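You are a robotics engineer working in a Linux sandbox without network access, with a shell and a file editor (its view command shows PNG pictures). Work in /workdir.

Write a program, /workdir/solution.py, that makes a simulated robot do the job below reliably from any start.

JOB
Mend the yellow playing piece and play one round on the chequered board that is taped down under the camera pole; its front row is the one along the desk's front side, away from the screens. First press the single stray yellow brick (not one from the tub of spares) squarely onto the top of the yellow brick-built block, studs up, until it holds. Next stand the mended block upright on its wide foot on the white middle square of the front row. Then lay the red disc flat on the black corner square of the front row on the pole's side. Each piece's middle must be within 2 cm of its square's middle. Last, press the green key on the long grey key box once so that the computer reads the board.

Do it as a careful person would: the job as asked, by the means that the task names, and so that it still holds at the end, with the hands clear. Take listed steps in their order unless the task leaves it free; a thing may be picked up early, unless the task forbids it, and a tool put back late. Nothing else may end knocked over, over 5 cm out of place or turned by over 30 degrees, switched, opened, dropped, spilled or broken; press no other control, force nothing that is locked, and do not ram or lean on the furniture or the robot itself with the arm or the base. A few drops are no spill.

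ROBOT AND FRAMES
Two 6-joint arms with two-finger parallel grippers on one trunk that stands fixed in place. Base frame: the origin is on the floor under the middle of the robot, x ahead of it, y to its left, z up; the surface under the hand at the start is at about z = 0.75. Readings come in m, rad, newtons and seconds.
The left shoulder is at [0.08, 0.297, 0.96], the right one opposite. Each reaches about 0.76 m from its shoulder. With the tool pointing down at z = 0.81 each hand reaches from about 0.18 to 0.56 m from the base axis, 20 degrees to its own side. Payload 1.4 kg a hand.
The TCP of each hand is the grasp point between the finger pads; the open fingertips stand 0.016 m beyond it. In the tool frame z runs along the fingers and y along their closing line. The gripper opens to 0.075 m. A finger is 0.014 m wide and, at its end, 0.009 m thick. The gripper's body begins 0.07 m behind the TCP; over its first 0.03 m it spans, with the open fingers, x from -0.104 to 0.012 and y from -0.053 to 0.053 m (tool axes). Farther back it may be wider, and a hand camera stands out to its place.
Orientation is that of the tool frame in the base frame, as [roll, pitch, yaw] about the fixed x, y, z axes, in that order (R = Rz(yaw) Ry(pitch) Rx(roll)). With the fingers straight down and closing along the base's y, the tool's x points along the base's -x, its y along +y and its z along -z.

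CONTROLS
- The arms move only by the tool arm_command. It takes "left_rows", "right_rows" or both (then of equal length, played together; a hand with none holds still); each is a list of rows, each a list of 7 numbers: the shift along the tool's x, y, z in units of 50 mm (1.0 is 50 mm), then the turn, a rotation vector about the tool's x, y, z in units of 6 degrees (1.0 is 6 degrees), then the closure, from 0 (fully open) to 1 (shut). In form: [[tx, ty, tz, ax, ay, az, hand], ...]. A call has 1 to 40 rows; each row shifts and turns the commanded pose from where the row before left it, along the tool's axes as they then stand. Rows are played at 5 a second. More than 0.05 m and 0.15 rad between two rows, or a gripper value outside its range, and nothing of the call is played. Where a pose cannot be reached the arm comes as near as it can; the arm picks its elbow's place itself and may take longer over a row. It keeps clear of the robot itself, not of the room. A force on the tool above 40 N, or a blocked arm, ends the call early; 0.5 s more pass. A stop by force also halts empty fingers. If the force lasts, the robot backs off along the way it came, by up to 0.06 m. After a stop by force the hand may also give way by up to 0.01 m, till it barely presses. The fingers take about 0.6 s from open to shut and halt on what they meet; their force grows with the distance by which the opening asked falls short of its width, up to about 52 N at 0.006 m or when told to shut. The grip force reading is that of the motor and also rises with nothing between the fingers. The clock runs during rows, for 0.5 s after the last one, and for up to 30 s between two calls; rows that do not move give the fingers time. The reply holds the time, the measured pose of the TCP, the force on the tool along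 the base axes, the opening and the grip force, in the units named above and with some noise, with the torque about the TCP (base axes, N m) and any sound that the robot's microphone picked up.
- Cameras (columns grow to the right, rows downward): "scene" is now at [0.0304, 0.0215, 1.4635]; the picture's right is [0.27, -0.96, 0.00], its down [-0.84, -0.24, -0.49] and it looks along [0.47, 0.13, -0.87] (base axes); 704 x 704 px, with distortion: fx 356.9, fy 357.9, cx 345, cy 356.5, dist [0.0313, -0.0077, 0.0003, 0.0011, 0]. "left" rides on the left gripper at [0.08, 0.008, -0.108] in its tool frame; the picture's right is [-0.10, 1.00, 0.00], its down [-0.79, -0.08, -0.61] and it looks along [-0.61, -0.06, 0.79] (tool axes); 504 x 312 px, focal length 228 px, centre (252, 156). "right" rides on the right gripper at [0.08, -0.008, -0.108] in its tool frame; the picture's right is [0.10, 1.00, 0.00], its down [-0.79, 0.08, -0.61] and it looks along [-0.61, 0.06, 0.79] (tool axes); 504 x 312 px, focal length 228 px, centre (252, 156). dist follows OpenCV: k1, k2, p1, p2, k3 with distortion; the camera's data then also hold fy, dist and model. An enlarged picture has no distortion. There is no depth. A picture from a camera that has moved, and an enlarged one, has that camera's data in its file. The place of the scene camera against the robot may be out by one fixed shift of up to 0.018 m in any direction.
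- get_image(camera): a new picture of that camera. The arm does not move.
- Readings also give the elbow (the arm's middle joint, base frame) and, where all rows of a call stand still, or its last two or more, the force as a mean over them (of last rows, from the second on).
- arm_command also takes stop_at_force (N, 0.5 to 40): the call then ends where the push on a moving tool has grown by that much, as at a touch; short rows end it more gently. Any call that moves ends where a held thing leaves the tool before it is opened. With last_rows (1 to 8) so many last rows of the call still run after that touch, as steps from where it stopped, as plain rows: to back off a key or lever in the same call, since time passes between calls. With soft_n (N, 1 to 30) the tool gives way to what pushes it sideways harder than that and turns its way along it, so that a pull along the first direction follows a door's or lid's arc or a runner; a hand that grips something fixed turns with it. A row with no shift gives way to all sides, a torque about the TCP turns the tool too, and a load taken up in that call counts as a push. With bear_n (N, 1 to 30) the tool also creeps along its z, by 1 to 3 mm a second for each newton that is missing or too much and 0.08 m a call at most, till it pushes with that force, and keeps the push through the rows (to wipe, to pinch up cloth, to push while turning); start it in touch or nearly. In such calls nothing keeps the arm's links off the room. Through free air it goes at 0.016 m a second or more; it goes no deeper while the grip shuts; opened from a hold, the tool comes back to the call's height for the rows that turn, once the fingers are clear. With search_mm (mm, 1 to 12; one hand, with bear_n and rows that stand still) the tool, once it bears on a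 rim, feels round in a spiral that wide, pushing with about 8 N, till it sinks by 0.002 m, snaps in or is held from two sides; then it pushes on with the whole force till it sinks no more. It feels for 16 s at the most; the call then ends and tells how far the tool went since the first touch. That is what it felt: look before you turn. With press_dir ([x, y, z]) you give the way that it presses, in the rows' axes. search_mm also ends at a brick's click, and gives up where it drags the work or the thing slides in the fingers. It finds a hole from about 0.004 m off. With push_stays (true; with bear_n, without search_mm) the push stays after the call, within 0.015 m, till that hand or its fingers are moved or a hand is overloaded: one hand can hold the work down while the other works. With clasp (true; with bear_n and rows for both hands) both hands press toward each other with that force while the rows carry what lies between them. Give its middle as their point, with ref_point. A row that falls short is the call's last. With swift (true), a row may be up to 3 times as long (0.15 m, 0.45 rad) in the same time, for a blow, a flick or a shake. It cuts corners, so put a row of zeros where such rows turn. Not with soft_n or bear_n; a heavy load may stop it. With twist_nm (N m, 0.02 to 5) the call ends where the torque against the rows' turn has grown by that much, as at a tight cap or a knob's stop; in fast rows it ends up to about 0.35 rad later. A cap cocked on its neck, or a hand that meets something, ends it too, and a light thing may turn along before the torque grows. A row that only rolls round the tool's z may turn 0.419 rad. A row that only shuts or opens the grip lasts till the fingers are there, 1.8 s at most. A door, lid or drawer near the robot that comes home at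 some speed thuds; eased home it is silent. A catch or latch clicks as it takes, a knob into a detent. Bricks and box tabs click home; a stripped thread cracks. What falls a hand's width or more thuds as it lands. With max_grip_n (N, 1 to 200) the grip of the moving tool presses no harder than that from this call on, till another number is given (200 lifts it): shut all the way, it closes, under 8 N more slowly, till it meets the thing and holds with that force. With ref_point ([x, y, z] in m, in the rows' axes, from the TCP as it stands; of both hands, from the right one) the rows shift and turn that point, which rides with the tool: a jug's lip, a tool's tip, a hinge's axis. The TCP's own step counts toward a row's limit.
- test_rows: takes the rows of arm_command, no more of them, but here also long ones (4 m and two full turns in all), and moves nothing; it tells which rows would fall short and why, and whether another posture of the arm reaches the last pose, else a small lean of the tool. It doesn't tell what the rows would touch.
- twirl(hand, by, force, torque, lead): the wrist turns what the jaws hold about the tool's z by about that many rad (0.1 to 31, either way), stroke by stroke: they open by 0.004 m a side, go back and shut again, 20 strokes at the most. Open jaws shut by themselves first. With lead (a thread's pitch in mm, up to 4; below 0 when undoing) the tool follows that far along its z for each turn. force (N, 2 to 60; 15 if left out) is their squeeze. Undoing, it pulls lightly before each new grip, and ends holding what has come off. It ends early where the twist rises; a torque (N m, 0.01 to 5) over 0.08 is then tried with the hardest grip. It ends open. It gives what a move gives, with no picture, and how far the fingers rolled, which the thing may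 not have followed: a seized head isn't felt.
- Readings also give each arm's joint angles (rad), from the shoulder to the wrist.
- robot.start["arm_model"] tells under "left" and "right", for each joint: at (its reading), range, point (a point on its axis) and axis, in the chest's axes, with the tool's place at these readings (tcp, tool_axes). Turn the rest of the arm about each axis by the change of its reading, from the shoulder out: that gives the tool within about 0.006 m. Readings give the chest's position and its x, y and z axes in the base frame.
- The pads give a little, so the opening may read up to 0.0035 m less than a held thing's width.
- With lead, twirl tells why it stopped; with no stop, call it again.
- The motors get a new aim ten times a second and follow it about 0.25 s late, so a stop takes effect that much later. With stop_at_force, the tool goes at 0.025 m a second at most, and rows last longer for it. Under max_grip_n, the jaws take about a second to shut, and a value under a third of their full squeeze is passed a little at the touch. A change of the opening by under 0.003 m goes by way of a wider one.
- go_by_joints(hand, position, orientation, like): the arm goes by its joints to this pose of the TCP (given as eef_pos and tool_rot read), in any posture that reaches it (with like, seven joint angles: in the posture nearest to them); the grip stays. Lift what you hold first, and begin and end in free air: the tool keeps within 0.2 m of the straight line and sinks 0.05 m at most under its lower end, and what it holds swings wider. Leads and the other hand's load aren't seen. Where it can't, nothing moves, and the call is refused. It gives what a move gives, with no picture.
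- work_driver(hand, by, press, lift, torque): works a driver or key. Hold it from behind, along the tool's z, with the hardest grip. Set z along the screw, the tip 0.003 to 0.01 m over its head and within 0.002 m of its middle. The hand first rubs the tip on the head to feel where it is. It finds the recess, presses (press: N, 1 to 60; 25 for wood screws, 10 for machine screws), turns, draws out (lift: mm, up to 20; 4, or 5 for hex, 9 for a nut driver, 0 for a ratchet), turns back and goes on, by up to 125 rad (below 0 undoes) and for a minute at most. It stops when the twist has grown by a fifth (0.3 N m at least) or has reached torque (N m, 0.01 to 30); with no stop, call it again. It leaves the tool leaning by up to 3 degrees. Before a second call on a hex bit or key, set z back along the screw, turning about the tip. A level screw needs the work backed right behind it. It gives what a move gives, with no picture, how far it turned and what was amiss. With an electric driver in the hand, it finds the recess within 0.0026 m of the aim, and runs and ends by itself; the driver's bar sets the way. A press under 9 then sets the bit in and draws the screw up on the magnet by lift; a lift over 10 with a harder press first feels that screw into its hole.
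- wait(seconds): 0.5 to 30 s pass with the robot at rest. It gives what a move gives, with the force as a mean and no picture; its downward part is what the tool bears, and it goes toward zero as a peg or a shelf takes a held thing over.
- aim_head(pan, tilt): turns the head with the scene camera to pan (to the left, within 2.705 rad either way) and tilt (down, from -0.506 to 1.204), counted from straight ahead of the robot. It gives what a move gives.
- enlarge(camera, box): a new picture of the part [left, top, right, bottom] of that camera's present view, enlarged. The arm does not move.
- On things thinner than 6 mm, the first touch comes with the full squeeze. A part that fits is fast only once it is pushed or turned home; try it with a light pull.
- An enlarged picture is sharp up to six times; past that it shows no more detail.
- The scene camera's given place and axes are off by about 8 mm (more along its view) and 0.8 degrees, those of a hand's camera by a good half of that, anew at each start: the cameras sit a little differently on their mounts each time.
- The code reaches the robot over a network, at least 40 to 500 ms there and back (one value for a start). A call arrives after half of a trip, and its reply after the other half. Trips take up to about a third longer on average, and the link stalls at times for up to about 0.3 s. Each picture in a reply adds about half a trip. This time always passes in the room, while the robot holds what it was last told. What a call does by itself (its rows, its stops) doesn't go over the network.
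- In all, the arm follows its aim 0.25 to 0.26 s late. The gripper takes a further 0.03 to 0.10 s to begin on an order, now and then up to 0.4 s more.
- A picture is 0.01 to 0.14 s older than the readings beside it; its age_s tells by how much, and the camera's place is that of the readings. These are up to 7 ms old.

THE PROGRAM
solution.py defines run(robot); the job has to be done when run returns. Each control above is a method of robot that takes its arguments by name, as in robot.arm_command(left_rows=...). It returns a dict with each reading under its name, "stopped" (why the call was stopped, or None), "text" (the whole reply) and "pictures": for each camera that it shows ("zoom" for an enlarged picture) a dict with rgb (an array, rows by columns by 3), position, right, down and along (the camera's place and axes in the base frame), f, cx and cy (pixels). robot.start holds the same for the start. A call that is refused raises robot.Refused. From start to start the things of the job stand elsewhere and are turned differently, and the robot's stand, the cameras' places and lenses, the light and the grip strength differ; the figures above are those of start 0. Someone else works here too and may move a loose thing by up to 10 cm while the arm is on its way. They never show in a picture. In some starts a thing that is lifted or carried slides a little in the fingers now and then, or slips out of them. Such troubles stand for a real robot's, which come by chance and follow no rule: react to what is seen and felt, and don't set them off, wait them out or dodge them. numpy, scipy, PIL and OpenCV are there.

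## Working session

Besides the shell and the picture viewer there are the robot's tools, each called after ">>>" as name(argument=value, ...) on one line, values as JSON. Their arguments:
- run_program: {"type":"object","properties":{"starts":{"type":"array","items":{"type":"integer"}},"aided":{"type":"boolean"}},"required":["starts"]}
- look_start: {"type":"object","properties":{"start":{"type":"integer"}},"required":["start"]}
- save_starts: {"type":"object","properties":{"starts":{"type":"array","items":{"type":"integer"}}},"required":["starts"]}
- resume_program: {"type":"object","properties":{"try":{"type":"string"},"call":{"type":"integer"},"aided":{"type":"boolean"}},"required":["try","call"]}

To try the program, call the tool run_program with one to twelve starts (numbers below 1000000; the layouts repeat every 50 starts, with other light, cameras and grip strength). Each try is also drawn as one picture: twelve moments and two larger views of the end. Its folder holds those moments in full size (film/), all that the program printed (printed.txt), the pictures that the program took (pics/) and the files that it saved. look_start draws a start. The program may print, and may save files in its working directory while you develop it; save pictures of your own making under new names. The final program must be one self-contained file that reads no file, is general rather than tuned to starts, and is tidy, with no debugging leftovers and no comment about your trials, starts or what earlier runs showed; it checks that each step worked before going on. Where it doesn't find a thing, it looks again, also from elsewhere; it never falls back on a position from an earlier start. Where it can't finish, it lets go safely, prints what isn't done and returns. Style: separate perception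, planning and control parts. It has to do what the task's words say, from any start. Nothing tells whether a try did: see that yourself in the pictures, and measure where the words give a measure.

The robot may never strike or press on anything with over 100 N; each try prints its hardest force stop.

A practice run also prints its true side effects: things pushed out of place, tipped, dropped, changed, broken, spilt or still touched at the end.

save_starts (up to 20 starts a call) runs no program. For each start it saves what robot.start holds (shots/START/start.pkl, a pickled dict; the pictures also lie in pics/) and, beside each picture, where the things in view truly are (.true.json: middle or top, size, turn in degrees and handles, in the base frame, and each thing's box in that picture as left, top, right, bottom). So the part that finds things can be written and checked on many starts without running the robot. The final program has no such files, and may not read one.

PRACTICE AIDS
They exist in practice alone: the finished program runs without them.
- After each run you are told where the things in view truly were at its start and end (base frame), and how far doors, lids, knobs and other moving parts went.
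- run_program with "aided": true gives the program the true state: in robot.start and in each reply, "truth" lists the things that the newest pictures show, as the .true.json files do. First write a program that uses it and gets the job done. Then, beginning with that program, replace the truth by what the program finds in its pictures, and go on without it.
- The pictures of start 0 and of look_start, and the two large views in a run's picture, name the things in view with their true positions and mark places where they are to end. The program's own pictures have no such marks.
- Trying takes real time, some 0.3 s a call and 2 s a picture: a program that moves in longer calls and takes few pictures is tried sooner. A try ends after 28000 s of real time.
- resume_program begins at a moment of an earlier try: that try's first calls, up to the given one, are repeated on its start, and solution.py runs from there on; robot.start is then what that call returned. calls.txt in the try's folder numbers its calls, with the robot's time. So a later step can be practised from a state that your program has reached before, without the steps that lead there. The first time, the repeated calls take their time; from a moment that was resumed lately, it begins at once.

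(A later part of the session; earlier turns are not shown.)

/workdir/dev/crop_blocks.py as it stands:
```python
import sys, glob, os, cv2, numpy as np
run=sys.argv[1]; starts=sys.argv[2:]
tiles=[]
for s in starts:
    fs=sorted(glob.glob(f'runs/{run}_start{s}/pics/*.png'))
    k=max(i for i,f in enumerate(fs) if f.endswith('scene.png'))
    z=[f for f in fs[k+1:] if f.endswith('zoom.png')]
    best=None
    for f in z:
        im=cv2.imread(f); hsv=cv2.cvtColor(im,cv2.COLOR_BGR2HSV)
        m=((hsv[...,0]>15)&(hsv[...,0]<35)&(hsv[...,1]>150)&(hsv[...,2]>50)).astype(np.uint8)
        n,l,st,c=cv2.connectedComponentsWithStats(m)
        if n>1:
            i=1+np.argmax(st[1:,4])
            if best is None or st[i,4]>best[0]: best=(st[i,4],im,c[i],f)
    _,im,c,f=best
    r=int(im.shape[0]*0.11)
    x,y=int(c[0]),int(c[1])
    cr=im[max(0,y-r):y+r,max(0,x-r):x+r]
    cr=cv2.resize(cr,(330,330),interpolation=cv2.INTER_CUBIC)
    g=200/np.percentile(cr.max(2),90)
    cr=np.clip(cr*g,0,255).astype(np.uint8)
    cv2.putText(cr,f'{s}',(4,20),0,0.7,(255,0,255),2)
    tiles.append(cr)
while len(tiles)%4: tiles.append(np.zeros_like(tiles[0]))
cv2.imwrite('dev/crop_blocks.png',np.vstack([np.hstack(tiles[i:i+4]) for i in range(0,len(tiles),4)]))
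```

View /workdir/dev/slips.png

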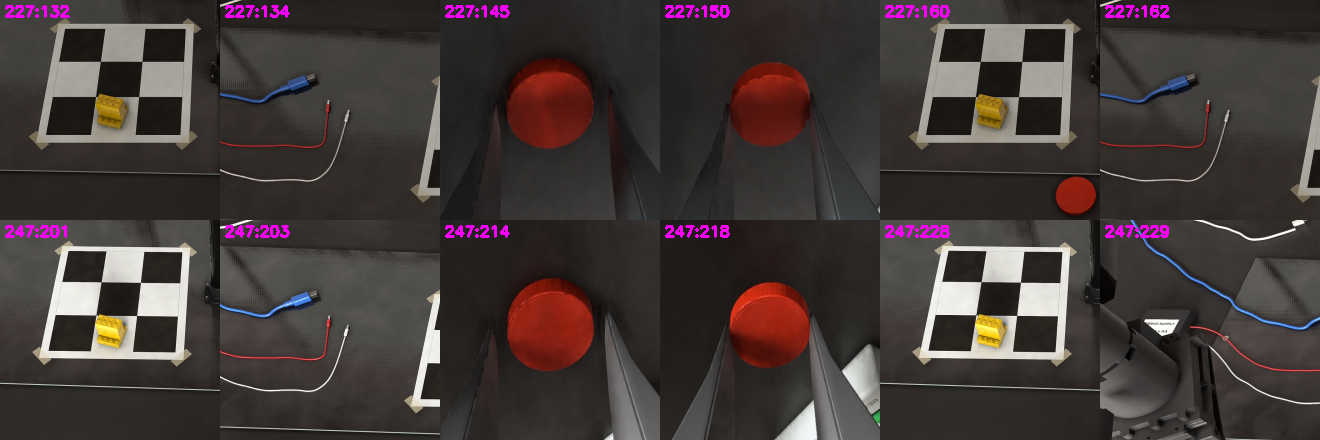

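>>> run_program(starts=[251,252,253,254,256,257,258,259,261,262,264,265], aided=false)

```text
start 251: the program ran to its end; ended at 460 s after 268 calls; force stops 0; side effects: none; picture: runs/068_start251/film.png
truly, at the start (base frame, m): middle brick middle [0.368, 0.158, 0.774], turned -154.0 degrees; block middle [0.364, 0.165, 0.755], turned -154.0 degrees; front centre square top [0.479, 0.163, 0.753], turned -90.0 degrees; disc middle [0.221, -0.052, 0.753], turned -60.0 degrees; front right square top [0.479, 0.105, 0.753], turned -90.0 degrees; read key middle [0.499, -0.144, 0.782], slid to -0.0 (shut 0.0, open 0.002); top brick middle [0.27, 0.23, 0.755], turned -90.0 degrees; lower brick middle [0.368, 0.158, 0.764], turned -154.0 degrees; foot brick middle [0.372, 0.151, 0.755], turned -154.0 degrees; hint key middle [0.499, -0.178, 0.781], slid to -0.0 (shut 0.0, open 0.002); white wire middle [0.5, 0.501, 0.754]; camera shutter middle [0.523, 0.141, 1.225], slid to 0.022 (shut 0.0, open 0.022); new key middle [0.499, -0.212, 0.781], slid to -0.0 (shut 0.0, open 0.002); key box middle [0.495, -0.22, 0.765], turned -90.0 degrees; red wire middle [0.539, 0.518, 0.754]; save key middle [0.499, -0.246, 0.781], slid to -0.0 (shut 0.0, open 0.002)
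truly, at the end (base frame, m): middle brick middle [0.477, 0.167, 0.777], turned -105.0 degrees; block middle [0.469, 0.169, 0.758], turned -105.0 degrees; front centre square top [0.479, 0.163, 0.753], turned -90.0 degrees; disc middle [0.474, 0.1, 0.756], turned -13.0 degrees; front right square top [0.479, 0.105, 0.753], turned -90.0 degrees; read key middle [0.499, -0.144, 0.782], slid to -0.0 (shut 0.0, open 0.002); level dial middle [0.497, -0.29, 0.788], turned to 0.0 degrees (shut 0.0, open 70.0); save key middle [0.499, -0.246, 0.781], slid to -0.0 (shut 0.0, open 0.002); white wire middle [0.5, 0.501, 0.754]; piece tray middle [0.525, -0.435, 0.761], turned -90.0 degrees; new key middle [0.499, -0.212, 0.781], slid to -0.0 (shut 0.0, open 0.002); key box middle [0.495, -0.22, 0.765], turned -90.0 degrees; top brick middle [0.477, 0.167, 0.787], turned 75.0 degrees; lower brick middle [0.477, 0.167, 0.768], turned -105.0 degrees; hint key middle [0.499, -0.178, 0.781], slid to -0.0 (shut 0.0, open 0.002); foot brick middle [0.485, 0.165, 0.758], turned -105.0 degrees
truly, parts that move: read key slides from 0 (shut) to 2 (open) mm: -0 at the start, -0 to 1.5 on the way, -0 at the end; hint key slides from 0 (shut) to 2 (open) mm: -0 at the start, -0 to -0 on the way, -0 at the end; camera shutter slides from 0 (shut) to 22 (open) mm: 22 at the start, 22 to 22 on the way, 22 at the end; new key slides from 0 (shut) to 2 (open) mm: -0 at the start, -0 to -0 on the way, -0 at the end; save key slides from 0 (shut) to 2 (open) mm: -0 at the start, -0 to -0 on the way, -0 at the end; level dial turns from 0 (shut) to 70 (open) degrees: 0 at the start, 0 to 0 on the way, 0 at the end; upright monitor power key slides from 0 (shut) to 2 (open) mm: -0 at the start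, -0 to -0 on the way, -0 at the end
Setback: stopped in row 19 (left hand): the held thing left the tool; the commanded pose is now the measured one
All steps are done.

start 252: the program ran to its end; ended at 536 s after 308 calls; force stops 0; side effects: none; picture: runs/068_start252/film.png
truly, at the start (base frame, m): middle brick middle [0.187, 0.055, 0.774], turned 100.0 degrees; block middle [0.195, 0.056, 0.755], turned 100.0 degrees; front centre square top [0.529, 0.113, 0.753], turned -90.0 degrees; disc middle [0.338, -0.135, 0.753], turned 99.0 degrees; front right square top [0.529, 0.055, 0.753], turned -90.0 degrees; read key middle [0.549, -0.194, 0.782], slid to -0.0 (shut 0.0, open 0.002); top brick middle [0.32, 0.18, 0.755], turned -90.0 degrees; new key middle [0.549, -0.262, 0.781], slid to -0.0 (shut 0.0, open 0.002); key box middle [0.545, -0.27, 0.765], turned -90.0 degrees; save key middle [0.549, -0.296, 0.781], slid to -0.0 (shut 0.0, open 0.002); level dial middle [0.547, -0.34, 0.788], turned to 0.0 degrees (shut 0.0, open 70.0); camera lead middle [0.709, -0.176, 1.079]; camera shutter middle [0.573, 0.091, 1.225], slid to 0.022 (shut 0.0, open 0.022); piece tray middle [0.575, -0.485, 0.761], turned -90.0 degrees
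truly, at the end (base frame, m): middle brick middle [0.527, 0.115, 0.777], turned -104.0 degrees; block middle [0.519, 0.117, 0.758], turned -104.0 degrees; front centre square top [0.529, 0.113, 0.753], turned -90.0 degrees; disc middle [0.527, 0.051, 0.756], turned 105.0 degrees; front right square top [0.529, 0.055, 0.753], turned -90.0 degrees; read key middle [0.549, -0.194, 0.782], slid to -0.0 (shut 0.0, open 0.002); level dial middle [0.547, -0.34, 0.788], turned to 0.0 degrees (shut 0.0, open 70.0); save key middle [0.549, -0.296, 0.781], slid to -0.0 (shut 0.0, open 0.002); new key middle [0.549, -0.262, 0.781], slid to -0.0 (shut 0.0, open 0.002); key box middle [0.545, -0.27, 0.765], turned -90.0 degrees; white wire middle [0.55, 0.45, 0.754]; hint key middle [0.549, -0.228, 0.781], slid to -0.0 (shut 0.0, open 0.002); piece tray middle [0.575, -0.485, 0.761], turned -90.0 degrees; red wire middle [0.589, 0.468, 0.754]; top brick middle [0.527, 0.115, 0.787], turned 76.0 degrees; lower brick middle [0.527, 0.115, 0.768], turned -104.0 degrees
truly, parts that move: read key slides from 0 (shut) to 2 (open) mm: -0 at the start, -0 to 1.5 on the way, -0 at the end; new key slides from 0 (shut) to 2 (open) mm: -0 at the start, -0 to -0 on the way, -0 at the end; save key slides from 0 (shut) to 2 (open) mm: -0 at the start, -0 to -0 on the way, -0 at the end; level dial turns from 0 (shut) to 70 (open) degrees: 0 at the start, 0 to 0 on the way, 0 at the end; camera shutter slides from 0 (shut) to 22 (open) mm: 22 at the start, 22 to 22 on the way, 22 at the end; hint key slides from 0 (shut) to 2 (open) mm: -0 at the start, -0 to -0 on the way, -0 at the end; wide monitor power key slides from 0 (shut) to 2 (open) mm: -0 at the start, -0 to -0 on the way, -0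 at the end
All steps are done.

start 253: the program ran to its end; ended at 344 s after 184 calls; force stops 0; side effects: none; picture: runs/068_start253/film.png
truly, at the start (base frame, m): middle brick middle [0.264, 0.198, 0.774], turned -85.0 degrees; block middle [0.256, 0.197, 0.755], turned -85.0 degrees; front centre square top [0.529, 0.163, 0.753], turned -90.0 degrees; disc middle [0.29, -0.208, 0.753], turned -113.0 degrees; front right square top [0.529, 0.105, 0.753], turned -90.0 degrees; read key middle [0.549, -0.144, 0.782], slid to -0.0 (shut 0.0, open 0.002); top brick middle [0.32, 0.23, 0.755], turned -90.0 degrees; lower brick middle [0.264, 0.198, 0.764], turned -85.0 degrees; foot brick middle [0.272, 0.199, 0.755], turned -85.0 degrees; hint key middle [0.549, -0.178, 0.781], slid to -0.0 (shut 0.0, open 0.002); new key middle [0.549, -0.212, 0.781], slid to -0.0 (shut 0.0, open 0.002); key box middle [0.545, -0.22, 0.765], turned -90.0 degrees; save key middle [0.549, -0.246, 0.781], slid to -0.0 (shut 0.0, open 0.002); level dial middle [0.547, -0.29, 0.788], turned to 0.0 degrees (shut 0.0, open 70.0); camera shutter middle [0.573, 0.141, 1.225], slid to 0.022 (shut 0.0, open 0.022); camera lead middle [0.709, -0.126, 1.079]
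truly, at the end (base frame, m): middle brick middle [0.53, 0.168, 0.777], turned -120.0 degrees; block middle [0.523, 0.172, 0.758], turned -120.0 degrees; front centre square top [0.529, 0.163, 0.753], turned -90.0 degrees; disc middle [0.535, 0.108, 0.756], turned -10.0 degrees; front right square top [0.529, 0.105, 0.753], turned -90.0 degrees; read key middle [0.549, -0.144, 0.782], slid to -0.0 (shut 0.0, open 0.002); level dial middle [0.547, -0.29, 0.788], turned to 0.0 degrees (shut 0.0, open 70.0); save key middle [0.549, -0.246, 0.781], slid to -0.0 (shut 0.0, open 0.002); white wire middle [0.55, 0.501, 0.754]; new key middle [0.549, -0.212, 0.781], slid to -0.0 (shut 0.0, open 0.002); piece tray middle [0.575, -0.435, 0.761], turned -90.0 degrees; key box middle [0.545, -0.22, 0.765], turned -90.0 degrees; top brick middle [0.53, 0.168, 0.787], turned -120.0 degrees; lower brick middle [0.53, 0.168, 0.768], turned -120.0 degrees; hint key middle [0.549, -0.178, 0.781], slid to -0.0 (shut 0.0, open 0.002); foot brick middle [0.537, 0.164, 0.758], turned -120.0 degrees
truly, parts that move: read key slides from 0 (shut) to 2 (open) mm: -0 at the start, -0 to 1.5 on the way, -0 at the end; hint key slides from 0 (shut) to 2 (open) mm: -0 at the start, -0 to -0 on the way, -0 at the end; new key slides from 0 (shut) to 2 (open) mm: -0 at the start, -0 to -0 on the way, -0 at the end; save key slides from 0 (shut) to 2 (open) mm: -0 at the start, -0 to -0 on the way, -0 at the end; level dial turns from 0 (shut) to 70 (open) degrees: 0 at the start, 0 to 0 on the way, 0 at the end; camera shutter slides from 0 (shut) to 22 (open) mm: 22 at the start, 22 to 22 on the way, 22 at the end; kitchen scale tare button slides from 0 (shut) to 2 (open) mm: -0 at the start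, -0 to -0 on the way, -0 at the end; brighter key slides from 0 (shut) to 2 (open) mm: -0 at the start, -0 to -0 on the way, -0 at the end
All steps are done.

start 254: the program ran to its end; ended at 320 s after 194 calls; force stops 0; side effects: none; picture: runs/068_start254/film.png
truly, at the start (base frame, m): middle brick middle [0.322, -0.004, 0.774], turned 64.0 degrees; block middle [0.329, -0.007, 0.755], turned 64.0 degrees; front centre square top [0.579, 0.163, 0.753], turned -90.0 degrees; disc middle [0.386, -0.008, 0.753], turned 102.0 degrees; front right square top [0.579, 0.105, 0.753], turned -90.0 degrees; read key middle [0.599, -0.144, 0.782], slid to -0.0 (shut 0.0, open 0.002); lower brick middle [0.322, -0.004, 0.764], turned 64.0 degrees; foot brick middle [0.315, -0.001, 0.755], turned 64.0 degrees; top brick middle [0.37, 0.23, 0.755], turned -90.0 degrees; hint key middle [0.599, -0.178, 0.781], slid to -0.0 (shut 0.0, open 0.002); new key middle [0.599, -0.212, 0.781], slid to -0.0 (shut 0.0, open 0.002); key box middle [0.595, -0.22, 0.765], turned -90.0 degrees; save key middle [0.599, -0.246, 0.781], slid to -0.0 (shut 0.0, open 0.002); level dial middle [0.597, -0.29, 0.788], turned to 0.0 degrees (shut 0.0, open 70.0); camera shutter middle [0.623, 0.141, 1.225], slid to 0.022 (shut 0.0, open 0.022)
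truly, at the end (base frame, m): middle brick middle [0.577, 0.165, 0.777], turned 165.0 degrees; block middle [0.579, 0.173, 0.758], turned 165.0 degrees; front centre square top [0.579, 0.163, 0.753], turned -90.0 degrees; disc middle [0.575, 0.095, 0.756], turned 89.0 degrees; front right square top [0.579, 0.105, 0.753], turned -90.0 degrees; read key middle [0.599, -0.144, 0.782], slid to -0.0 (shut 0.0, open 0.002); level dial middle [0.597, -0.29, 0.788], turned to 0.0 degrees (shut 0.0, open 70.0); save key middle [0.599, -0.246, 0.781], slid to -0.0 (shut 0.0, open 0.002); white wire middle [0.6, 0.501, 0.754]; new key middle [0.599, -0.212, 0.781], slid to -0.0 (shut 0.0, open 0.002); key box middle [0.595, -0.22, 0.765], turned -90.0 degrees; piece tray middle [0.625, -0.435, 0.761], turned -90.0 degrees; top brick middle [0.577, 0.165, 0.787], turned -15.0 degrees; hint key middle [0.599, -0.178, 0.781], slid to -0.0 (shut 0.0, open 0.002); lower brick middle [0.577, 0.165, 0.768], turned 165.0 degrees; foot brick middle [0.575, 0.157, 0.758], turned 165.0 degrees
truly, parts that move: read key slides from 0 (shut) to 2 (open) mm: -0 at the start, -0 to 1.5 on the way, -0 at the end; hint key slides from 0 (shut) to 2 (open) mm: -0 at the start, -0 to -0 on the way, -0 at the end; new key slides from 0 (shut) to 2 (open) mm: -0 at the start, -0 to -0 on the way, -0 at the end; save key slides from 0 (shut) to 2 (open) mm: -0 at the start, -0 to -0 on the way, -0 at the end; level dial turns from 0 (shut) to 70 (open) degrees: 0 at the start, 0 to 0 on the way, 0 at the end; camera shutter slides from 0 (shut) to 22 (open) mm: 22 at the start, 22 to 22 on the way, 22 at the end; dimmer key slides from 0 (shut) to 2 (open) mm: -0 at the start, -0 to -0 on the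 way, -0 at the end; wide monitor power key slides from 0 (shut) to 2 (open) mm: -0 at the start, -0 to -0 on the way, -0 at the end
All steps are done.

start 256: the program ran to its end; ended at 445 s after 276 calls; force stops 0; side effects: none; picture: runs/068_start256/film.png
truly, at the start (base frame, m): middle brick middle [0.364, 0.082, 0.774], turned 55.0 degrees; block middle [0.371, 0.077, 0.755], turned 55.0 degrees; front centre square top [0.579, 0.063, 0.753], turned -90.0 degrees; disc middle [0.333, -0.03, 0.753], turned 42.0 degrees; front right square top [0.579, 0.005, 0.753], turned -90.0 degrees; read key middle [0.599, -0.244, 0.782], slid to -0.0 (shut 0.0, open 0.002); lower brick middle [0.364, 0.082, 0.764], turned 55.0 degrees; top brick middle [0.37, 0.13, 0.755], turned -90.0 degrees; foot brick middle [0.357, 0.086, 0.755], turned 55.0 degrees; hint key middle [0.599, -0.278, 0.781], slid to -0.0 (shut 0.0, open 0.002); new key middle [0.599, -0.312, 0.781], slid to -0.0 (shut 0.0, open 0.002); key box middle [0.595, -0.32, 0.765], turned -90.0 degrees; save key middle [0.599, -0.346, 0.781], slid to -0.0 (shut 0.0, open 0.002); level dial middle [0.597, -0.39, 0.788], turned to 0.0 degrees (shut 0.0, open 70.0); camera shutter middle [0.623, 0.041, 1.225], slid to 0.022 (shut 0.0, open 0.022); camera lead middle [0.759, -0.226, 1.079]
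truly, at the end (base frame, m): middle brick middle [0.581, 0.063, 0.777], turned 60.0 degrees; block middle [0.587, 0.059, 0.758], turned 60.0 degrees; front centre square top [0.579, 0.063, 0.753], turned -90.0 degrees; disc middle [0.587, 0.007, 0.756], turned 2.0 degrees; front right square top [0.579, 0.005, 0.753], turned -90.0 degrees; read key middle [0.599, -0.244, 0.782], slid to -0.0 (shut 0.0, open 0.002); level dial middle [0.597, -0.39, 0.788], turned to 0.0 degrees (shut 0.0, open 70.0); save key middle [0.599, -0.346, 0.781], slid to -0.0 (shut 0.0, open 0.002); new key middle [0.599, -0.312, 0.781], slid to -0.0 (shut 0.0, open 0.002); key box middle [0.595, -0.32, 0.765], turned -90.0 degrees; hint key middle [0.599, -0.278, 0.781], slid to -0.0 (shut 0.0, open 0.002); white wire middle [0.6, 0.4, 0.754]; red wire middle [0.639, 0.418, 0.754]; computer mouse middle [0.57, 0.635, 0.769], turned -82.0 degrees; piece tray middle [0.625, -0.535, 0.761], turned -90.0 degrees
truly, parts that move: read key slides from 0 (shut) to 2 (open) mm: -0 at the start, -0 to 1.5 on the way, -0 at the end; hint key slides from 0 (shut) to 2 (open) mm: -0 at the start, -0 to -0 on the way, -0 at the end; new key slides from 0 (shut) to 2 (open) mm: -0 at the start, -0 to -0 on the way, -0 at the end; save key slides from 0 (shut) to 2 (open) mm: -0 at the start, -0 to -0 on the way, -0 at the end; level dial turns from 0 (shut) to 70 (open) degrees: 0 at the start, 0 to 0 on the way, 0 at the end; camera shutter slides from 0 (shut) to 22 (open) mm: 22 at the start, 22 to 22 on the way, 22 at the end; upright monitor power key slides from 0 (shut) to 2 (open) mm: -0 at the start, -0 to -0 on the way, -0 at the end; brighter key slides from 0 (shut) to 2 (open) mm: -0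 at the start, -0 to -0 on the way, -0 at the end
Setback: stopped in row 6 (right hand): the held thing left the tool; the commanded pose is now the measured one
All steps are done.

start 257: the program ran to its end; ended at 459 s after 296 calls; force stops 0; side effects: none; picture: runs/068_start257/film.png
truly, at the start (base frame, m): middle brick middle [0.274, 0.119, 0.774], turned 59.0 degrees; block middle [0.281, 0.115, 0.755], turned 59.0 degrees; front centre square top [0.479, 0.113, 0.753], turned -90.0 degrees; disc middle [0.211, -0.046, 0.753], turned 75.0 degrees; front right square top [0.479, 0.055, 0.753], turned -90.0 degrees; read key middle [0.499, -0.194, 0.782], slid to -0.0 (shut 0.0, open 0.002); lower brick middle [0.274, 0.119, 0.764], turned 59.0 degrees; top brick middle [0.27, 0.18, 0.755], turned -90.0 degrees; foot brick middle [0.267, 0.123, 0.755], turned 59.0 degrees; hint key middle [0.499, -0.228, 0.781], slid to -0.0 (shut 0.0, open 0.002); new key middle [0.499, -0.262, 0.781], slid to -0.0 (shut 0.0, open 0.002); key box middle [0.495, -0.27, 0.765], turned -90.0 degrees; save key middle [0.499, -0.296, 0.781], slid to -0.0 (shut 0.0, open 0.002); camera shutter middle [0.523, 0.091, 1.225], slid to 0.022 (shut 0.0, open 0.022); level dial middle [0.497, -0.34, 0.788], turned to 0.0 degrees (shut 0.0, open 70.0); camera lead middle [0.659, -0.176, 1.079]
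truly, at the end (base frame, m): middle brick middle [0.477, 0.118, 0.777], turned -121.0 degrees; block middle [0.47, 0.122, 0.758], turned -121.0 degrees; front centre square top [0.479, 0.113, 0.753], turned -90.0 degrees; disc middle [0.477, 0.052, 0.756], turned 31.0 degrees; front right square top [0.479, 0.055, 0.753], turned -90.0 degrees; read key middle [0.499, -0.194, 0.782], slid to -0.0 (shut 0.0, open 0.002); level dial middle [0.497, -0.34, 0.788], turned to 0.0 degrees (shut 0.0, open 70.0); save key middle [0.499, -0.296, 0.781], slid to -0.0 (shut 0.0, open 0.002); new key middle [0.499, -0.262, 0.781], slid to -0.0 (shut 0.0, open 0.002); white wire middle [0.5, 0.451, 0.754]; key box middle [0.495, -0.27, 0.765], turned -90.0 degrees; hint key middle [0.499, -0.228, 0.781], slid to -0.0 (shut 0.0, open 0.002); piece tray middle [0.525, -0.485, 0.761], turned -90.0 degrees; red wire middle [0.539, 0.468, 0.754]; top brick middle [0.477, 0.118, 0.787], turned 59.0 degrees; lower brick middle [0.477, 0.118, 0.768], turned -121.0 degrees
truly, parts that move: read key slides from 0 (shut) to 2 (open) mm: -0 at the start, -0 to 1.5 on the way, -0 at the end; hint key slides from 0 (shut) to 2 (open) mm: -0 at the start, -0 to -0 on the way, -0 at the end; new key slides from 0 (shut) to 2 (open) mm: -0 at the start, -0 to -0 on the way, -0 at the end; save key slides from 0 (shut) to 2 (open) mm: -0 at the start, -0 to -0 on the way, -0 at the end; camera shutter slides from 0 (shut) to 22 (open) mm: 22 at the start, 22 to 22 on the way, 22 at the end; level dial turns from 0 (shut) to 70 (open) degrees: 0 at the start, 0 to 0 on the way, 0 at the end; kitchen scale tare button slides from 0 (shut) to 2 (open) mm: -0 at the start, -0 to -0 on the way,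 -0 at the end
Setback: stopped in row 6 (right hand): the held thing left the tool; the commanded pose is now the measured one
All steps are done.

start 258: the program ran to its end; ended at 388 s after 227 calls; force stops 0; side effects: none; picture: runs/068_start258/film.png
truly, at the start (base frame, m): middle brick middle [0.401, 0.035, 0.774], turned 83.0 degrees; block middle [0.409, 0.034, 0.755], turned 83.0 degrees; front centre square top [0.529, 0.063, 0.753], turned -90.0 degrees; disc middle [0.375, -0.052, 0.753], turned 91.0 degrees; front right square top [0.529, 0.005, 0.753], turned -90.0 degrees; read key middle [0.549, -0.244, 0.782], slid to -0.0 (shut 0.0, open 0.002); top brick middle [0.32, 0.13, 0.755], turned -90.0 degrees; lower brick middle [0.401, 0.035, 0.764], turned 83.0 degrees; foot brick middle [0.393, 0.036, 0.755], turned 83.0 degrees; hint key middle [0.549, -0.278, 0.781], slid to -0.0 (shut 0.0, open 0.002); new key middle [0.549, -0.312, 0.781], slid to -0.0 (shut 0.0, open 0.002); key box middle [0.545, -0.32, 0.765], turned -90.0 degrees; save key middle [0.549, -0.346, 0.781], slid to -0.0 (shut 0.0, open 0.002); level dial middle [0.547, -0.39, 0.788], turned to 0.0 degrees (shut 0.0, open 70.0); camera lead middle [0.709, -0.226, 1.079]; camera shutter middle [0.573, 0.041, 1.225], slid to 0.022 (shut 0.0, open 0.022)
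truly, at the end (base frame, m): middle brick middle [0.53, 0.066, 0.777], turned 60.0 degrees; block middle [0.537, 0.062, 0.758], turned 60.0 degrees; front centre square top [0.529, 0.063, 0.753], turned -90.0 degrees; disc middle [0.533, 0.004, 0.756], turned 47.0 degrees; front right square top [0.529, 0.005, 0.753], turned -90.0 degrees; read key middle [0.549, -0.244, 0.782], slid to -0.0 (shut 0.0, open 0.002); level dial middle [0.547, -0.39, 0.788], turned to 0.0 degrees (shut 0.0, open 70.0); save key middle [0.549, -0.346, 0.781], slid to -0.0 (shut 0.0, open 0.002); new key middle [0.549, -0.312, 0.781], slid to -0.0 (shut 0.0, open 0.002); key box middle [0.545, -0.32, 0.765], turned -90.0 degrees; hint key middle [0.549, -0.278, 0.781], slid to -0.0 (shut 0.0, open 0.002); white wire middle [0.55, 0.4, 0.754]; red wire middle [0.589, 0.418, 0.754]; piece tray middle [0.575, -0.535, 0.761], turned -90.0 degrees
truly, parts that move: read key slides from 0 (shut) to 2 (open) mm: -0 at the start, -0 to 1.5 on the way, -0 at the end; hint key slides from 0 (shut) to 2 (open) mm: -0 at the start, -0 to -0 on the way, -0 at the end; new key slides from 0 (shut) to 2 (open) mm: -0 at the start, -0 to -0 on the way, -0 at the end; save key slides from 0 (shut) to 2 (open) mm: -0 at the start, -0 to -0 on the way, -0 at the end; level dial turns from 0 (shut) to 70 (open) degrees: 0 at the start, 0 to 0 on the way, 0 at the end; camera shutter slides from 0 (shut) to 22 (open) mm: 22 at the start, 22 to 22 on the way, 22 at the end; wide monitor power key slides from 0 (shut) to 2 (open) mm: -0 at the start, -0 to -0 on the way, -0 at the end
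All steps are done.

start 259: the program ran to its end; ended at 323 s after 194 calls; force stops 0; side effects: none; picture: runs/068_start259/film.png
truly, at the start (base frame, m): middle brick middle [0.276, -0.055, 0.774], turned -140.0 degrees; block middle [0.271, -0.049, 0.755], turned -140.0 degrees; front centre square top [0.529, 0.063, 0.753], turned -90.0 degrees; disc middle [0.291, -0.302, 0.753], turned -56.0 degrees; front right square top [0.529, 0.005, 0.753], turned -90.0 degrees; read key middle [0.549, -0.244, 0.782], slid to -0.0 (shut 0.0, open 0.002); top brick middle [0.32, 0.13, 0.755], turned -90.0 degrees; lower brick middle [0.276, -0.055, 0.764], turned -140.0 degrees; foot brick middle [0.281, -0.061, 0.755], turned -140.0 degrees; hint key middle [0.549, -0.278, 0.781], slid to -0.0 (shut 0.0, open 0.002); new key middle [0.549, -0.312, 0.781], slid to -0.0 (shut 0.0, open 0.002); key box middle [0.545, -0.32, 0.765], turned -90.0 degrees; save key middle [0.549, -0.346, 0.781], slid to -0.0 (shut 0.0, open 0.002); level dial middle [0.547, -0.39, 0.788], turned to 0.0 degrees (shut 0.0, open 70.0); camera shutter middle [0.573, 0.041, 1.225], slid to 0.022 (shut 0.0, open 0.022); camera lead middle [0.709, -0.226, 1.079]
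truly, at the end (base frame, m): middle brick middle [0.53, 0.065, 0.777], turned -30.0 degrees; block middle [0.526, 0.058, 0.758], turned -30.0 degrees; front centre square top [0.529, 0.063, 0.753], turned -90.0 degrees; disc middle [0.531, 0.003, 0.756], turned 66.0 degrees; front right square top [0.529, 0.005, 0.753], turned -90.0 degrees; read key middle [0.549, -0.244, 0.782], slid to -0.0 (shut 0.0, open 0.002); level dial middle [0.547, -0.39, 0.788], turned to 0.0 degrees (shut 0.0, open 70.0); save key middle [0.549, -0.346, 0.781], slid to -0.0 (shut 0.0, open 0.002); new key middle [0.549, -0.312, 0.781], slid to -0.0 (shut 0.0, open 0.002); key box middle [0.545, -0.32, 0.765], turned -90.0 degrees; hint key middle [0.549, -0.278, 0.781], slid to -0.0 (shut 0.0, open 0.002); white wire middle [0.55, 0.4, 0.754]; red wire middle [0.589, 0.418, 0.754]; piece tray middle [0.575, -0.535, 0.761], turned -90.0 degrees; computer mouse middle [0.52, 0.635, 0.769], turned -82.0 degrees
truly, parts that move: read key slides from 0 (shut) to 2 (open) mm: -0 at the start, -0 to 1.5 on the way, -0 at the end; hint key slides from 0 (shut) to 2 (open) mm: -0 at the start, -0 to -0 on the way, -0 at the end; new key slides from 0 (shut) to 2 (open) mm: -0 at the start, -0 to -0 on the way, -0 at the end; save key slides from 0 (shut) to 2 (open) mm: -0 at the start, -0 to -0 on the way, -0 at the end; level dial turns from 0 (shut) to 70 (open) degrees: 0 at the start, 0 to 0 on the way, 0 at the end; camera shutter slides from 0 (shut) to 22 (open) mm: 22 at the start, 22 to 22 on the way, 22 at the end; wide monitor power key slides from 0 (shut) to 2 (open) mm: -0 at the start, -0 to -0 on the way, -0 at the end
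All steps are done.

start 261: the program ran to its end; ended at 311 s after 202 calls; force stops 0; side effects: none; picture: runs/068_start261/film.png
truly, at the start (base frame, m): middle brick middle [0.448, 0.105, 0.774], turned -102.0 degrees; block middle [0.44, 0.107, 0.755], turned -102.0 degrees; front centre square top [0.666, -0.012, 0.753], turned -135.0 degrees; disc middle [0.316, 0.076, 0.753], turned 5.0 degrees; front right square top [0.625, -0.053, 0.753], turned -135.0 degrees; lower brick middle [0.448, 0.105, 0.764], turned -102.0 degrees; foot brick middle [0.455, 0.104, 0.755], turned -102.0 degrees; top brick middle [0.566, 0.184, 0.755], turned -135.0 degrees; hint key middle [0.439, -0.266, 0.781], slid to -0.0 (shut 0.0, open 0.002); new key middle [0.415, -0.291, 0.781], slid to -0.0 (shut 0.0, open 0.002); save key middle [0.391, -0.315, 0.781], slid to -0.0 (shut 0.0, open 0.002); key box middle [0.407, -0.293, 0.765], turned -135.0 degrees; level dial middle [0.359, -0.344, 0.788], turned to 0.0 degrees (shut 0.0, open 70.0); camera lead middle [0.589, -0.343, 1.079]; piece tray middle [0.276, -0.467, 0.761], turned -135.0 degrees; key box lead middle [0.539, -0.436, 0.754]
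truly, at the end (base frame, m): middle brick middle [0.667, -0.008, 0.777], turned -30.0 degrees; block middle [0.663, -0.015, 0.758], turned -30.0 degrees; front centre square top [0.666, -0.012, 0.753], turned -135.0 degrees; disc middle [0.627, -0.053, 0.756], turned -43.0 degrees; front right square top [0.625, -0.053, 0.753], turned -135.0 degrees; read key middle [0.463, -0.242, 0.782], slid to -0.0 (shut 0.0, open 0.002); level dial middle [0.359, -0.344, 0.788], turned to 0.0 degrees (shut 0.0, open 70.0); piece tray middle [0.276, -0.467, 0.761], turned -135.0 degrees; save key middle [0.391, -0.315, 0.781], slid to -0.0 (shut 0.0, open 0.002); new key middle [0.415, -0.291, 0.781], slid to -0.0 (shut 0.0, open 0.002); key box middle [0.407, -0.293, 0.765], turned -135.0 degrees; hint key middle [0.439, -0.266, 0.781], slid to -0.0 (shut 0.0, open 0.002); spare brick middle [0.424, -0.541, 0.759], turned -48.0 degrees; spare brick middle [0.439, -0.526, 0.759], turned -45.0 degrees; spare brick middle [0.455, -0.51, 0.759], turned -40.0 degrees; spare brick middle [0.471, -0.494, 0.759], turned -40.0 degrees
truly, parts that move: hint key slides from 0 (shut) to 2 (open) mm: -0 at the start, -0 to -0 on the way, -0 at the end; new key slides from 0 (shut) to 2 (open) mm: -0 at the start, -0 to -0 on the way, -0 at the end; save key slides from 0 (shut) to 2 (open) mm: -0 at the start, -0 to -0 on the way, -0 at the end; level dial turns from 0 (shut) to 70 (open) degrees: 0 at the start, 0 to 0 on the way, 0 at the end; read key slides from 0 (shut) to 2 (open) mm: -0 at the start, -0 to 1.5 on the way, -0 at the end; brighter key slides from 0 (shut) to 2 (open) mm: -0 at the start, -0 to -0 on the way, -0 at the end; camera shutter slides from 0 (shut) to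 22 (open) mm: 22 at the start, 22 to 22 on the way, 22 at the end
All steps are done.

start 262: the program ran to its end; ended at 301 s after 197 calls; force stops 0; side effects: none; picture: runs/068_start262/film.png
truly, at the start (base frame, m): middle brick middle [0.339, 0.013, 0.774], turned 179.0 degrees; block middle [0.339, 0.021, 0.755], turned 179.0 degrees; front centre square top [0.479, 0.063, 0.753], turned -90.0 degrees; disc middle [0.305, -0.185, 0.753], turned -78.0 degrees; front right square top [0.479, 0.005, 0.753], turned -90.0 degrees; read key middle [0.499, -0.244, 0.782], slid to -0.0 (shut 0.0, open 0.002); hint key middle [0.499, -0.278, 0.781], slid to -0.0 (shut 0.0, open 0.002); new key middle [0.499, -0.312, 0.781], slid to -0.0 (shut 0.0, open 0.002); lower brick middle [0.339, 0.013, 0.764], turned 179.0 degrees; foot brick middle [0.339, 0.005, 0.755], turned 179.0 degrees; top brick middle [0.27, 0.13, 0.755], turned -90.0 degrees; key box middle [0.495, -0.32, 0.765], turned -90.0 degrees; save key middle [0.499, -0.346, 0.781], slid to -0.0 (shut 0.0, open 0.002); level dial middle [0.497, -0.39, 0.788], turned to 0.0 degrees (shut 0.0, open 70.0); camera shutter middle [0.523, 0.041, 1.225], slid to 0.022 (shut 0.0, open 0.022); camera lead middle [0.659, -0.226, 1.079]
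truly, at the end (base frame, m): middle brick middle [0.479, 0.068, 0.777], turned 60.0 degrees; block middle [0.486, 0.064, 0.758], turned 60.0 degrees; front centre square top [0.479, 0.063, 0.753], turned -90.0 degrees; disc middle [0.479, 0.004, 0.756], turned -95.0 degrees; front right square top [0.479, 0.005, 0.753], turned -90.0 degrees; read key middle [0.499, -0.244, 0.782], slid to -0.0 (shut 0.0, open 0.002); level dial middle [0.497, -0.39, 0.788], turned to 0.0 degrees (shut 0.0, open 70.0); save key middle [0.499, -0.346, 0.781], slid to -0.0 (shut 0.0, open 0.002); new key middle [0.499, -0.312, 0.781], slid to -0.0 (shut 0.0, open 0.002); key box middle [0.495, -0.32, 0.765], turned -90.0 degrees; hint key middle [0.499, -0.278, 0.781], slid to -0.0 (shut 0.0, open 0.002); white wire middle [0.5, 0.4, 0.754]; red wire middle [0.539, 0.418, 0.754]; piece tray middle [0.525, -0.535, 0.761], turned -90.0 degrees; blue data plug middle [0.619, 0.359, 0.758], turned -62.0 degrees; top brick middle [0.479, 0.068, 0.787], turned -120.0 degrees
truly, parts that move: read key slides from 0 (shut) to 2 (open) mm: -0 at the start, -0 to 1.5 on the way, -0 at the end; hint key slides from 0 (shut) to 2 (open) mm: -0 at the start, -0 to -0 on the way, -0 at the end; new key slides from 0 (shut) to 2 (open) mm: -0 at the start, -0 to -0 on the way, -0 at the end; save key slides from 0 (shut) to 2 (open) mm: -0 at the start, -0 to -0 on the way, -0 at the end; level dial turns from 0 (shut) to 70 (open) degrees: 0 at the start, 0 to 0 on the way, 0 at the end; camera shutter slides from 0 (shut) to 22 (open) mm: 22 at the start, 22 to 22 on the way, 22 at the end
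All steps are done.

start 264: the program ran to its end; ended at 279 s after 191 calls; force stops 0; side effects: none; picture: runs/068_start264/film.png
truly, at the start (base frame, m): middle brick middle [0.378, 0.158, 0.774], turned 58.0 degrees; block middle [0.385, 0.154, 0.755], turned 58.0 degrees; front centre square top [0.529, 0.113, 0.753], turned -90.0 degrees; disc middle [0.271, -0.103, 0.753], turned -170.0 degrees; front right square top [0.529, 0.055, 0.753], turned -90.0 degrees; read key middle [0.549, -0.194, 0.782], slid to -0.0 (shut 0.0, open 0.002); lower brick middle [0.378, 0.158, 0.764], turned 58.0 degrees; top brick middle [0.32, 0.18, 0.755], turned -90.0 degrees; foot brick middle [0.371, 0.162, 0.755], turned 58.0 degrees; hint key middle [0.549, -0.228, 0.781], slid to -0.0 (shut 0.0, open 0.002); new key middle [0.549, -0.262, 0.781], slid to -0.0 (shut 0.0, open 0.002); key box middle [0.545, -0.27, 0.765], turned -90.0 degrees; save key middle [0.549, -0.296, 0.781], slid to -0.0 (shut 0.0, open 0.002); level dial middle [0.547, -0.34, 0.788], turned to 0.0 degrees (shut 0.0, open 70.0); white wire middle [0.55, 0.451, 0.754]; camera shutter middle [0.573, 0.091, 1.225], slid to 0.022 (shut 0.0, open 0.022)
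truly, at the end (base frame, m): middle brick middle [0.528, 0.117, 0.777], turned 75.0 degrees; block middle [0.536, 0.115, 0.758], turned 75.0 degrees; front centre square top [0.529, 0.113, 0.753], turned -90.0 degrees; disc middle [0.529, 0.051, 0.756], turned -156.0 degrees; front right square top [0.529, 0.055, 0.753], turned -90.0 degrees; read key middle [0.549, -0.194, 0.782], slid to -0.0 (shut 0.0, open 0.002); level dial middle [0.547, -0.34, 0.788], turned to 0.0 degrees (shut 0.0, open 70.0); save key middle [0.549, -0.296, 0.781], slid to -0.0 (shut 0.0, open 0.002); new key middle [0.549, -0.262, 0.781], slid to -0.0 (shut 0.0, open 0.002); key box middle [0.545, -0.27, 0.765], turned -90.0 degrees; white wire middle [0.55, 0.451, 0.754]; hint key middle [0.549, -0.228, 0.781], slid to -0.0 (shut 0.0, open 0.002); piece tray middle [0.575, -0.485, 0.761], turned -90.0 degrees; red wire middle [0.589, 0.468, 0.754]; top brick middle [0.528, 0.117, 0.787], turned 75.0 degrees; foot brick middle [0.521, 0.119, 0.758], turned 75.0 degrees
truly, parts that move: read key slides from 0 (shut) to 2 (open) mm: -0 at the start, -0 to 1.5 on the way, -0 at the end; hint key slides from 0 (shut) to 2 (open) mm: -0 at the start, -0 to -0 on the way, -0 at the end; new key slides from 0 (shut) to 2 (open) mm: -0 at the start, -0 to -0 on the way, -0 at the end; save key slides from 0 (shut) to 2 (open) mm: -0 at the start, -0 to -0 on the way, -0 at the end; level dial turns from 0 (shut) to 70 (open) degrees: 0 at the start, 0 to 0 on the way, 0 at the end; camera shutter slides from 0 (shut) to 22 (open) mm: 22 at the start, 22 to 22 on the way, 22 at the end; wide monitor power key slides from 0 (shut) to 2 (open) mm: -0 at the start, -0 to -0 on the way, -0 at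 the end; upright monitor power key slides from 0 (shut) to 2 (open) mm: -0 at the start, -0 to -0 on the way, -0 at the end
All steps are done.

start 265: the program ran to its end; ended at 361 s after 210 calls; force stops 0; side effects: none; picture: runs/068_start265/film.png
truly, at the start (base frame, m): middle brick middle [0.372, 0.127, 0.774], turned 119.0 degrees; front centre square top [0.529, 0.113, 0.753], turned -90.0 degrees; disc middle [0.375, -0.155, 0.753], turned -13.0 degrees; front right square top [0.529, 0.055, 0.753], turned -90.0 degrees; read key middle [0.549, -0.194, 0.782], slid to -0.0 (shut 0.0, open 0.002); lower brick middle [0.372, 0.127, 0.764], turned 119.0 degrees; foot brick middle [0.365, 0.123, 0.755], turned 119.0 degrees; top brick middle [0.32, 0.18, 0.755], turned -90.0 degrees; hint key middle [0.549, -0.228, 0.781], slid to -0.0 (shut 0.0, open 0.002); new key middle [0.549, -0.262, 0.781], slid to -0.0 (shut 0.0, open 0.002); key box middle [0.545, -0.27, 0.765], turned -90.0 degrees; camera shutter middle [0.573, 0.091, 1.225], slid to 0.022 (shut 0.0, open 0.022); save key middle [0.549, -0.296, 0.781], slid to -0.0 (shut 0.0, open 0.002); level dial middle [0.547, -0.34, 0.788], turned to 0.0 degrees (shut 0.0, open 70.0); camera lead middle [0.709, -0.176, 1.079]
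truly, at the end (base frame, m): middle brick middle [0.526, 0.116, 0.777], turned 165.0 degrees; block middle [0.528, 0.124, 0.758], turned 165.0 degrees; front centre square top [0.529, 0.113, 0.753], turned -90.0 degrees; disc middle [0.524, 0.05, 0.756], turned -13.0 degrees; front right square top [0.529, 0.055, 0.753], turned -90.0 degrees; read key middle [0.549, -0.194, 0.782], slid to -0.0 (shut 0.0, open 0.002); level dial middle [0.547, -0.34, 0.788], turned to 0.0 degrees (shut 0.0, open 70.0); save key middle [0.549, -0.296, 0.781], slid to -0.0 (shut 0.0, open 0.002); new key middle [0.549, -0.262, 0.781], slid to -0.0 (shut 0.0, open 0.002); key box middle [0.545, -0.27, 0.765], turned -90.0 degrees; white wire middle [0.55, 0.45, 0.754]; hint key middle [0.549, -0.228, 0.781], slid to -0.0 (shut 0.0, open 0.002); piece tray middle [0.575, -0.485, 0.761], turned -90.0 degrees; red wire middle [0.589, 0.468, 0.754]; top brick middle [0.526, 0.116, 0.787], turned -15.0 degrees; lower brick middle [0.526, 0.116, 0.768], turned 165.0 degrees
truly, parts that move: read key slides from 0 (shut) to 2 (open) mm: -0 at the start, -0 to 1.5 on the way, -0 at the end; hint key slides from 0 (shut) to 2 (open) mm: -0 at the start, -0 to -0 on the way, -0 at the end; new key slides from 0 (shut) to 2 (open) mm: -0 at the start, -0 to -0 on the way, -0 at the end; camera shutter slides from 0 (shut) to 22 (open) mm: 22 at the start, 22 to 22 on the way, 22 at the end; save key slides from 0 (shut) to 2 (open) mm: -0 at the start, -0 to -0 on the way, -0 at the end; level dial turns from 0 (shut) to 70 (open) degrees: 0 at the start, 0 to 0 on the way, 0 at the end; wide monitor power key slides from 0 (shut) to 2 (open) mm: -0 at the start, -0 to -0 on the way, -0 at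 the end; upright monitor power key slides from 0 (shut) to 2 (open) mm: -0 at the start, -0 to -0 on the way, -0 at the end
All steps are done.
```

```bash
cd /workdir; python3 dev/crop_blocks.py 068 251 252 253 254 256 257 258 259 261 262 264 265
```

```text
(no output)
```

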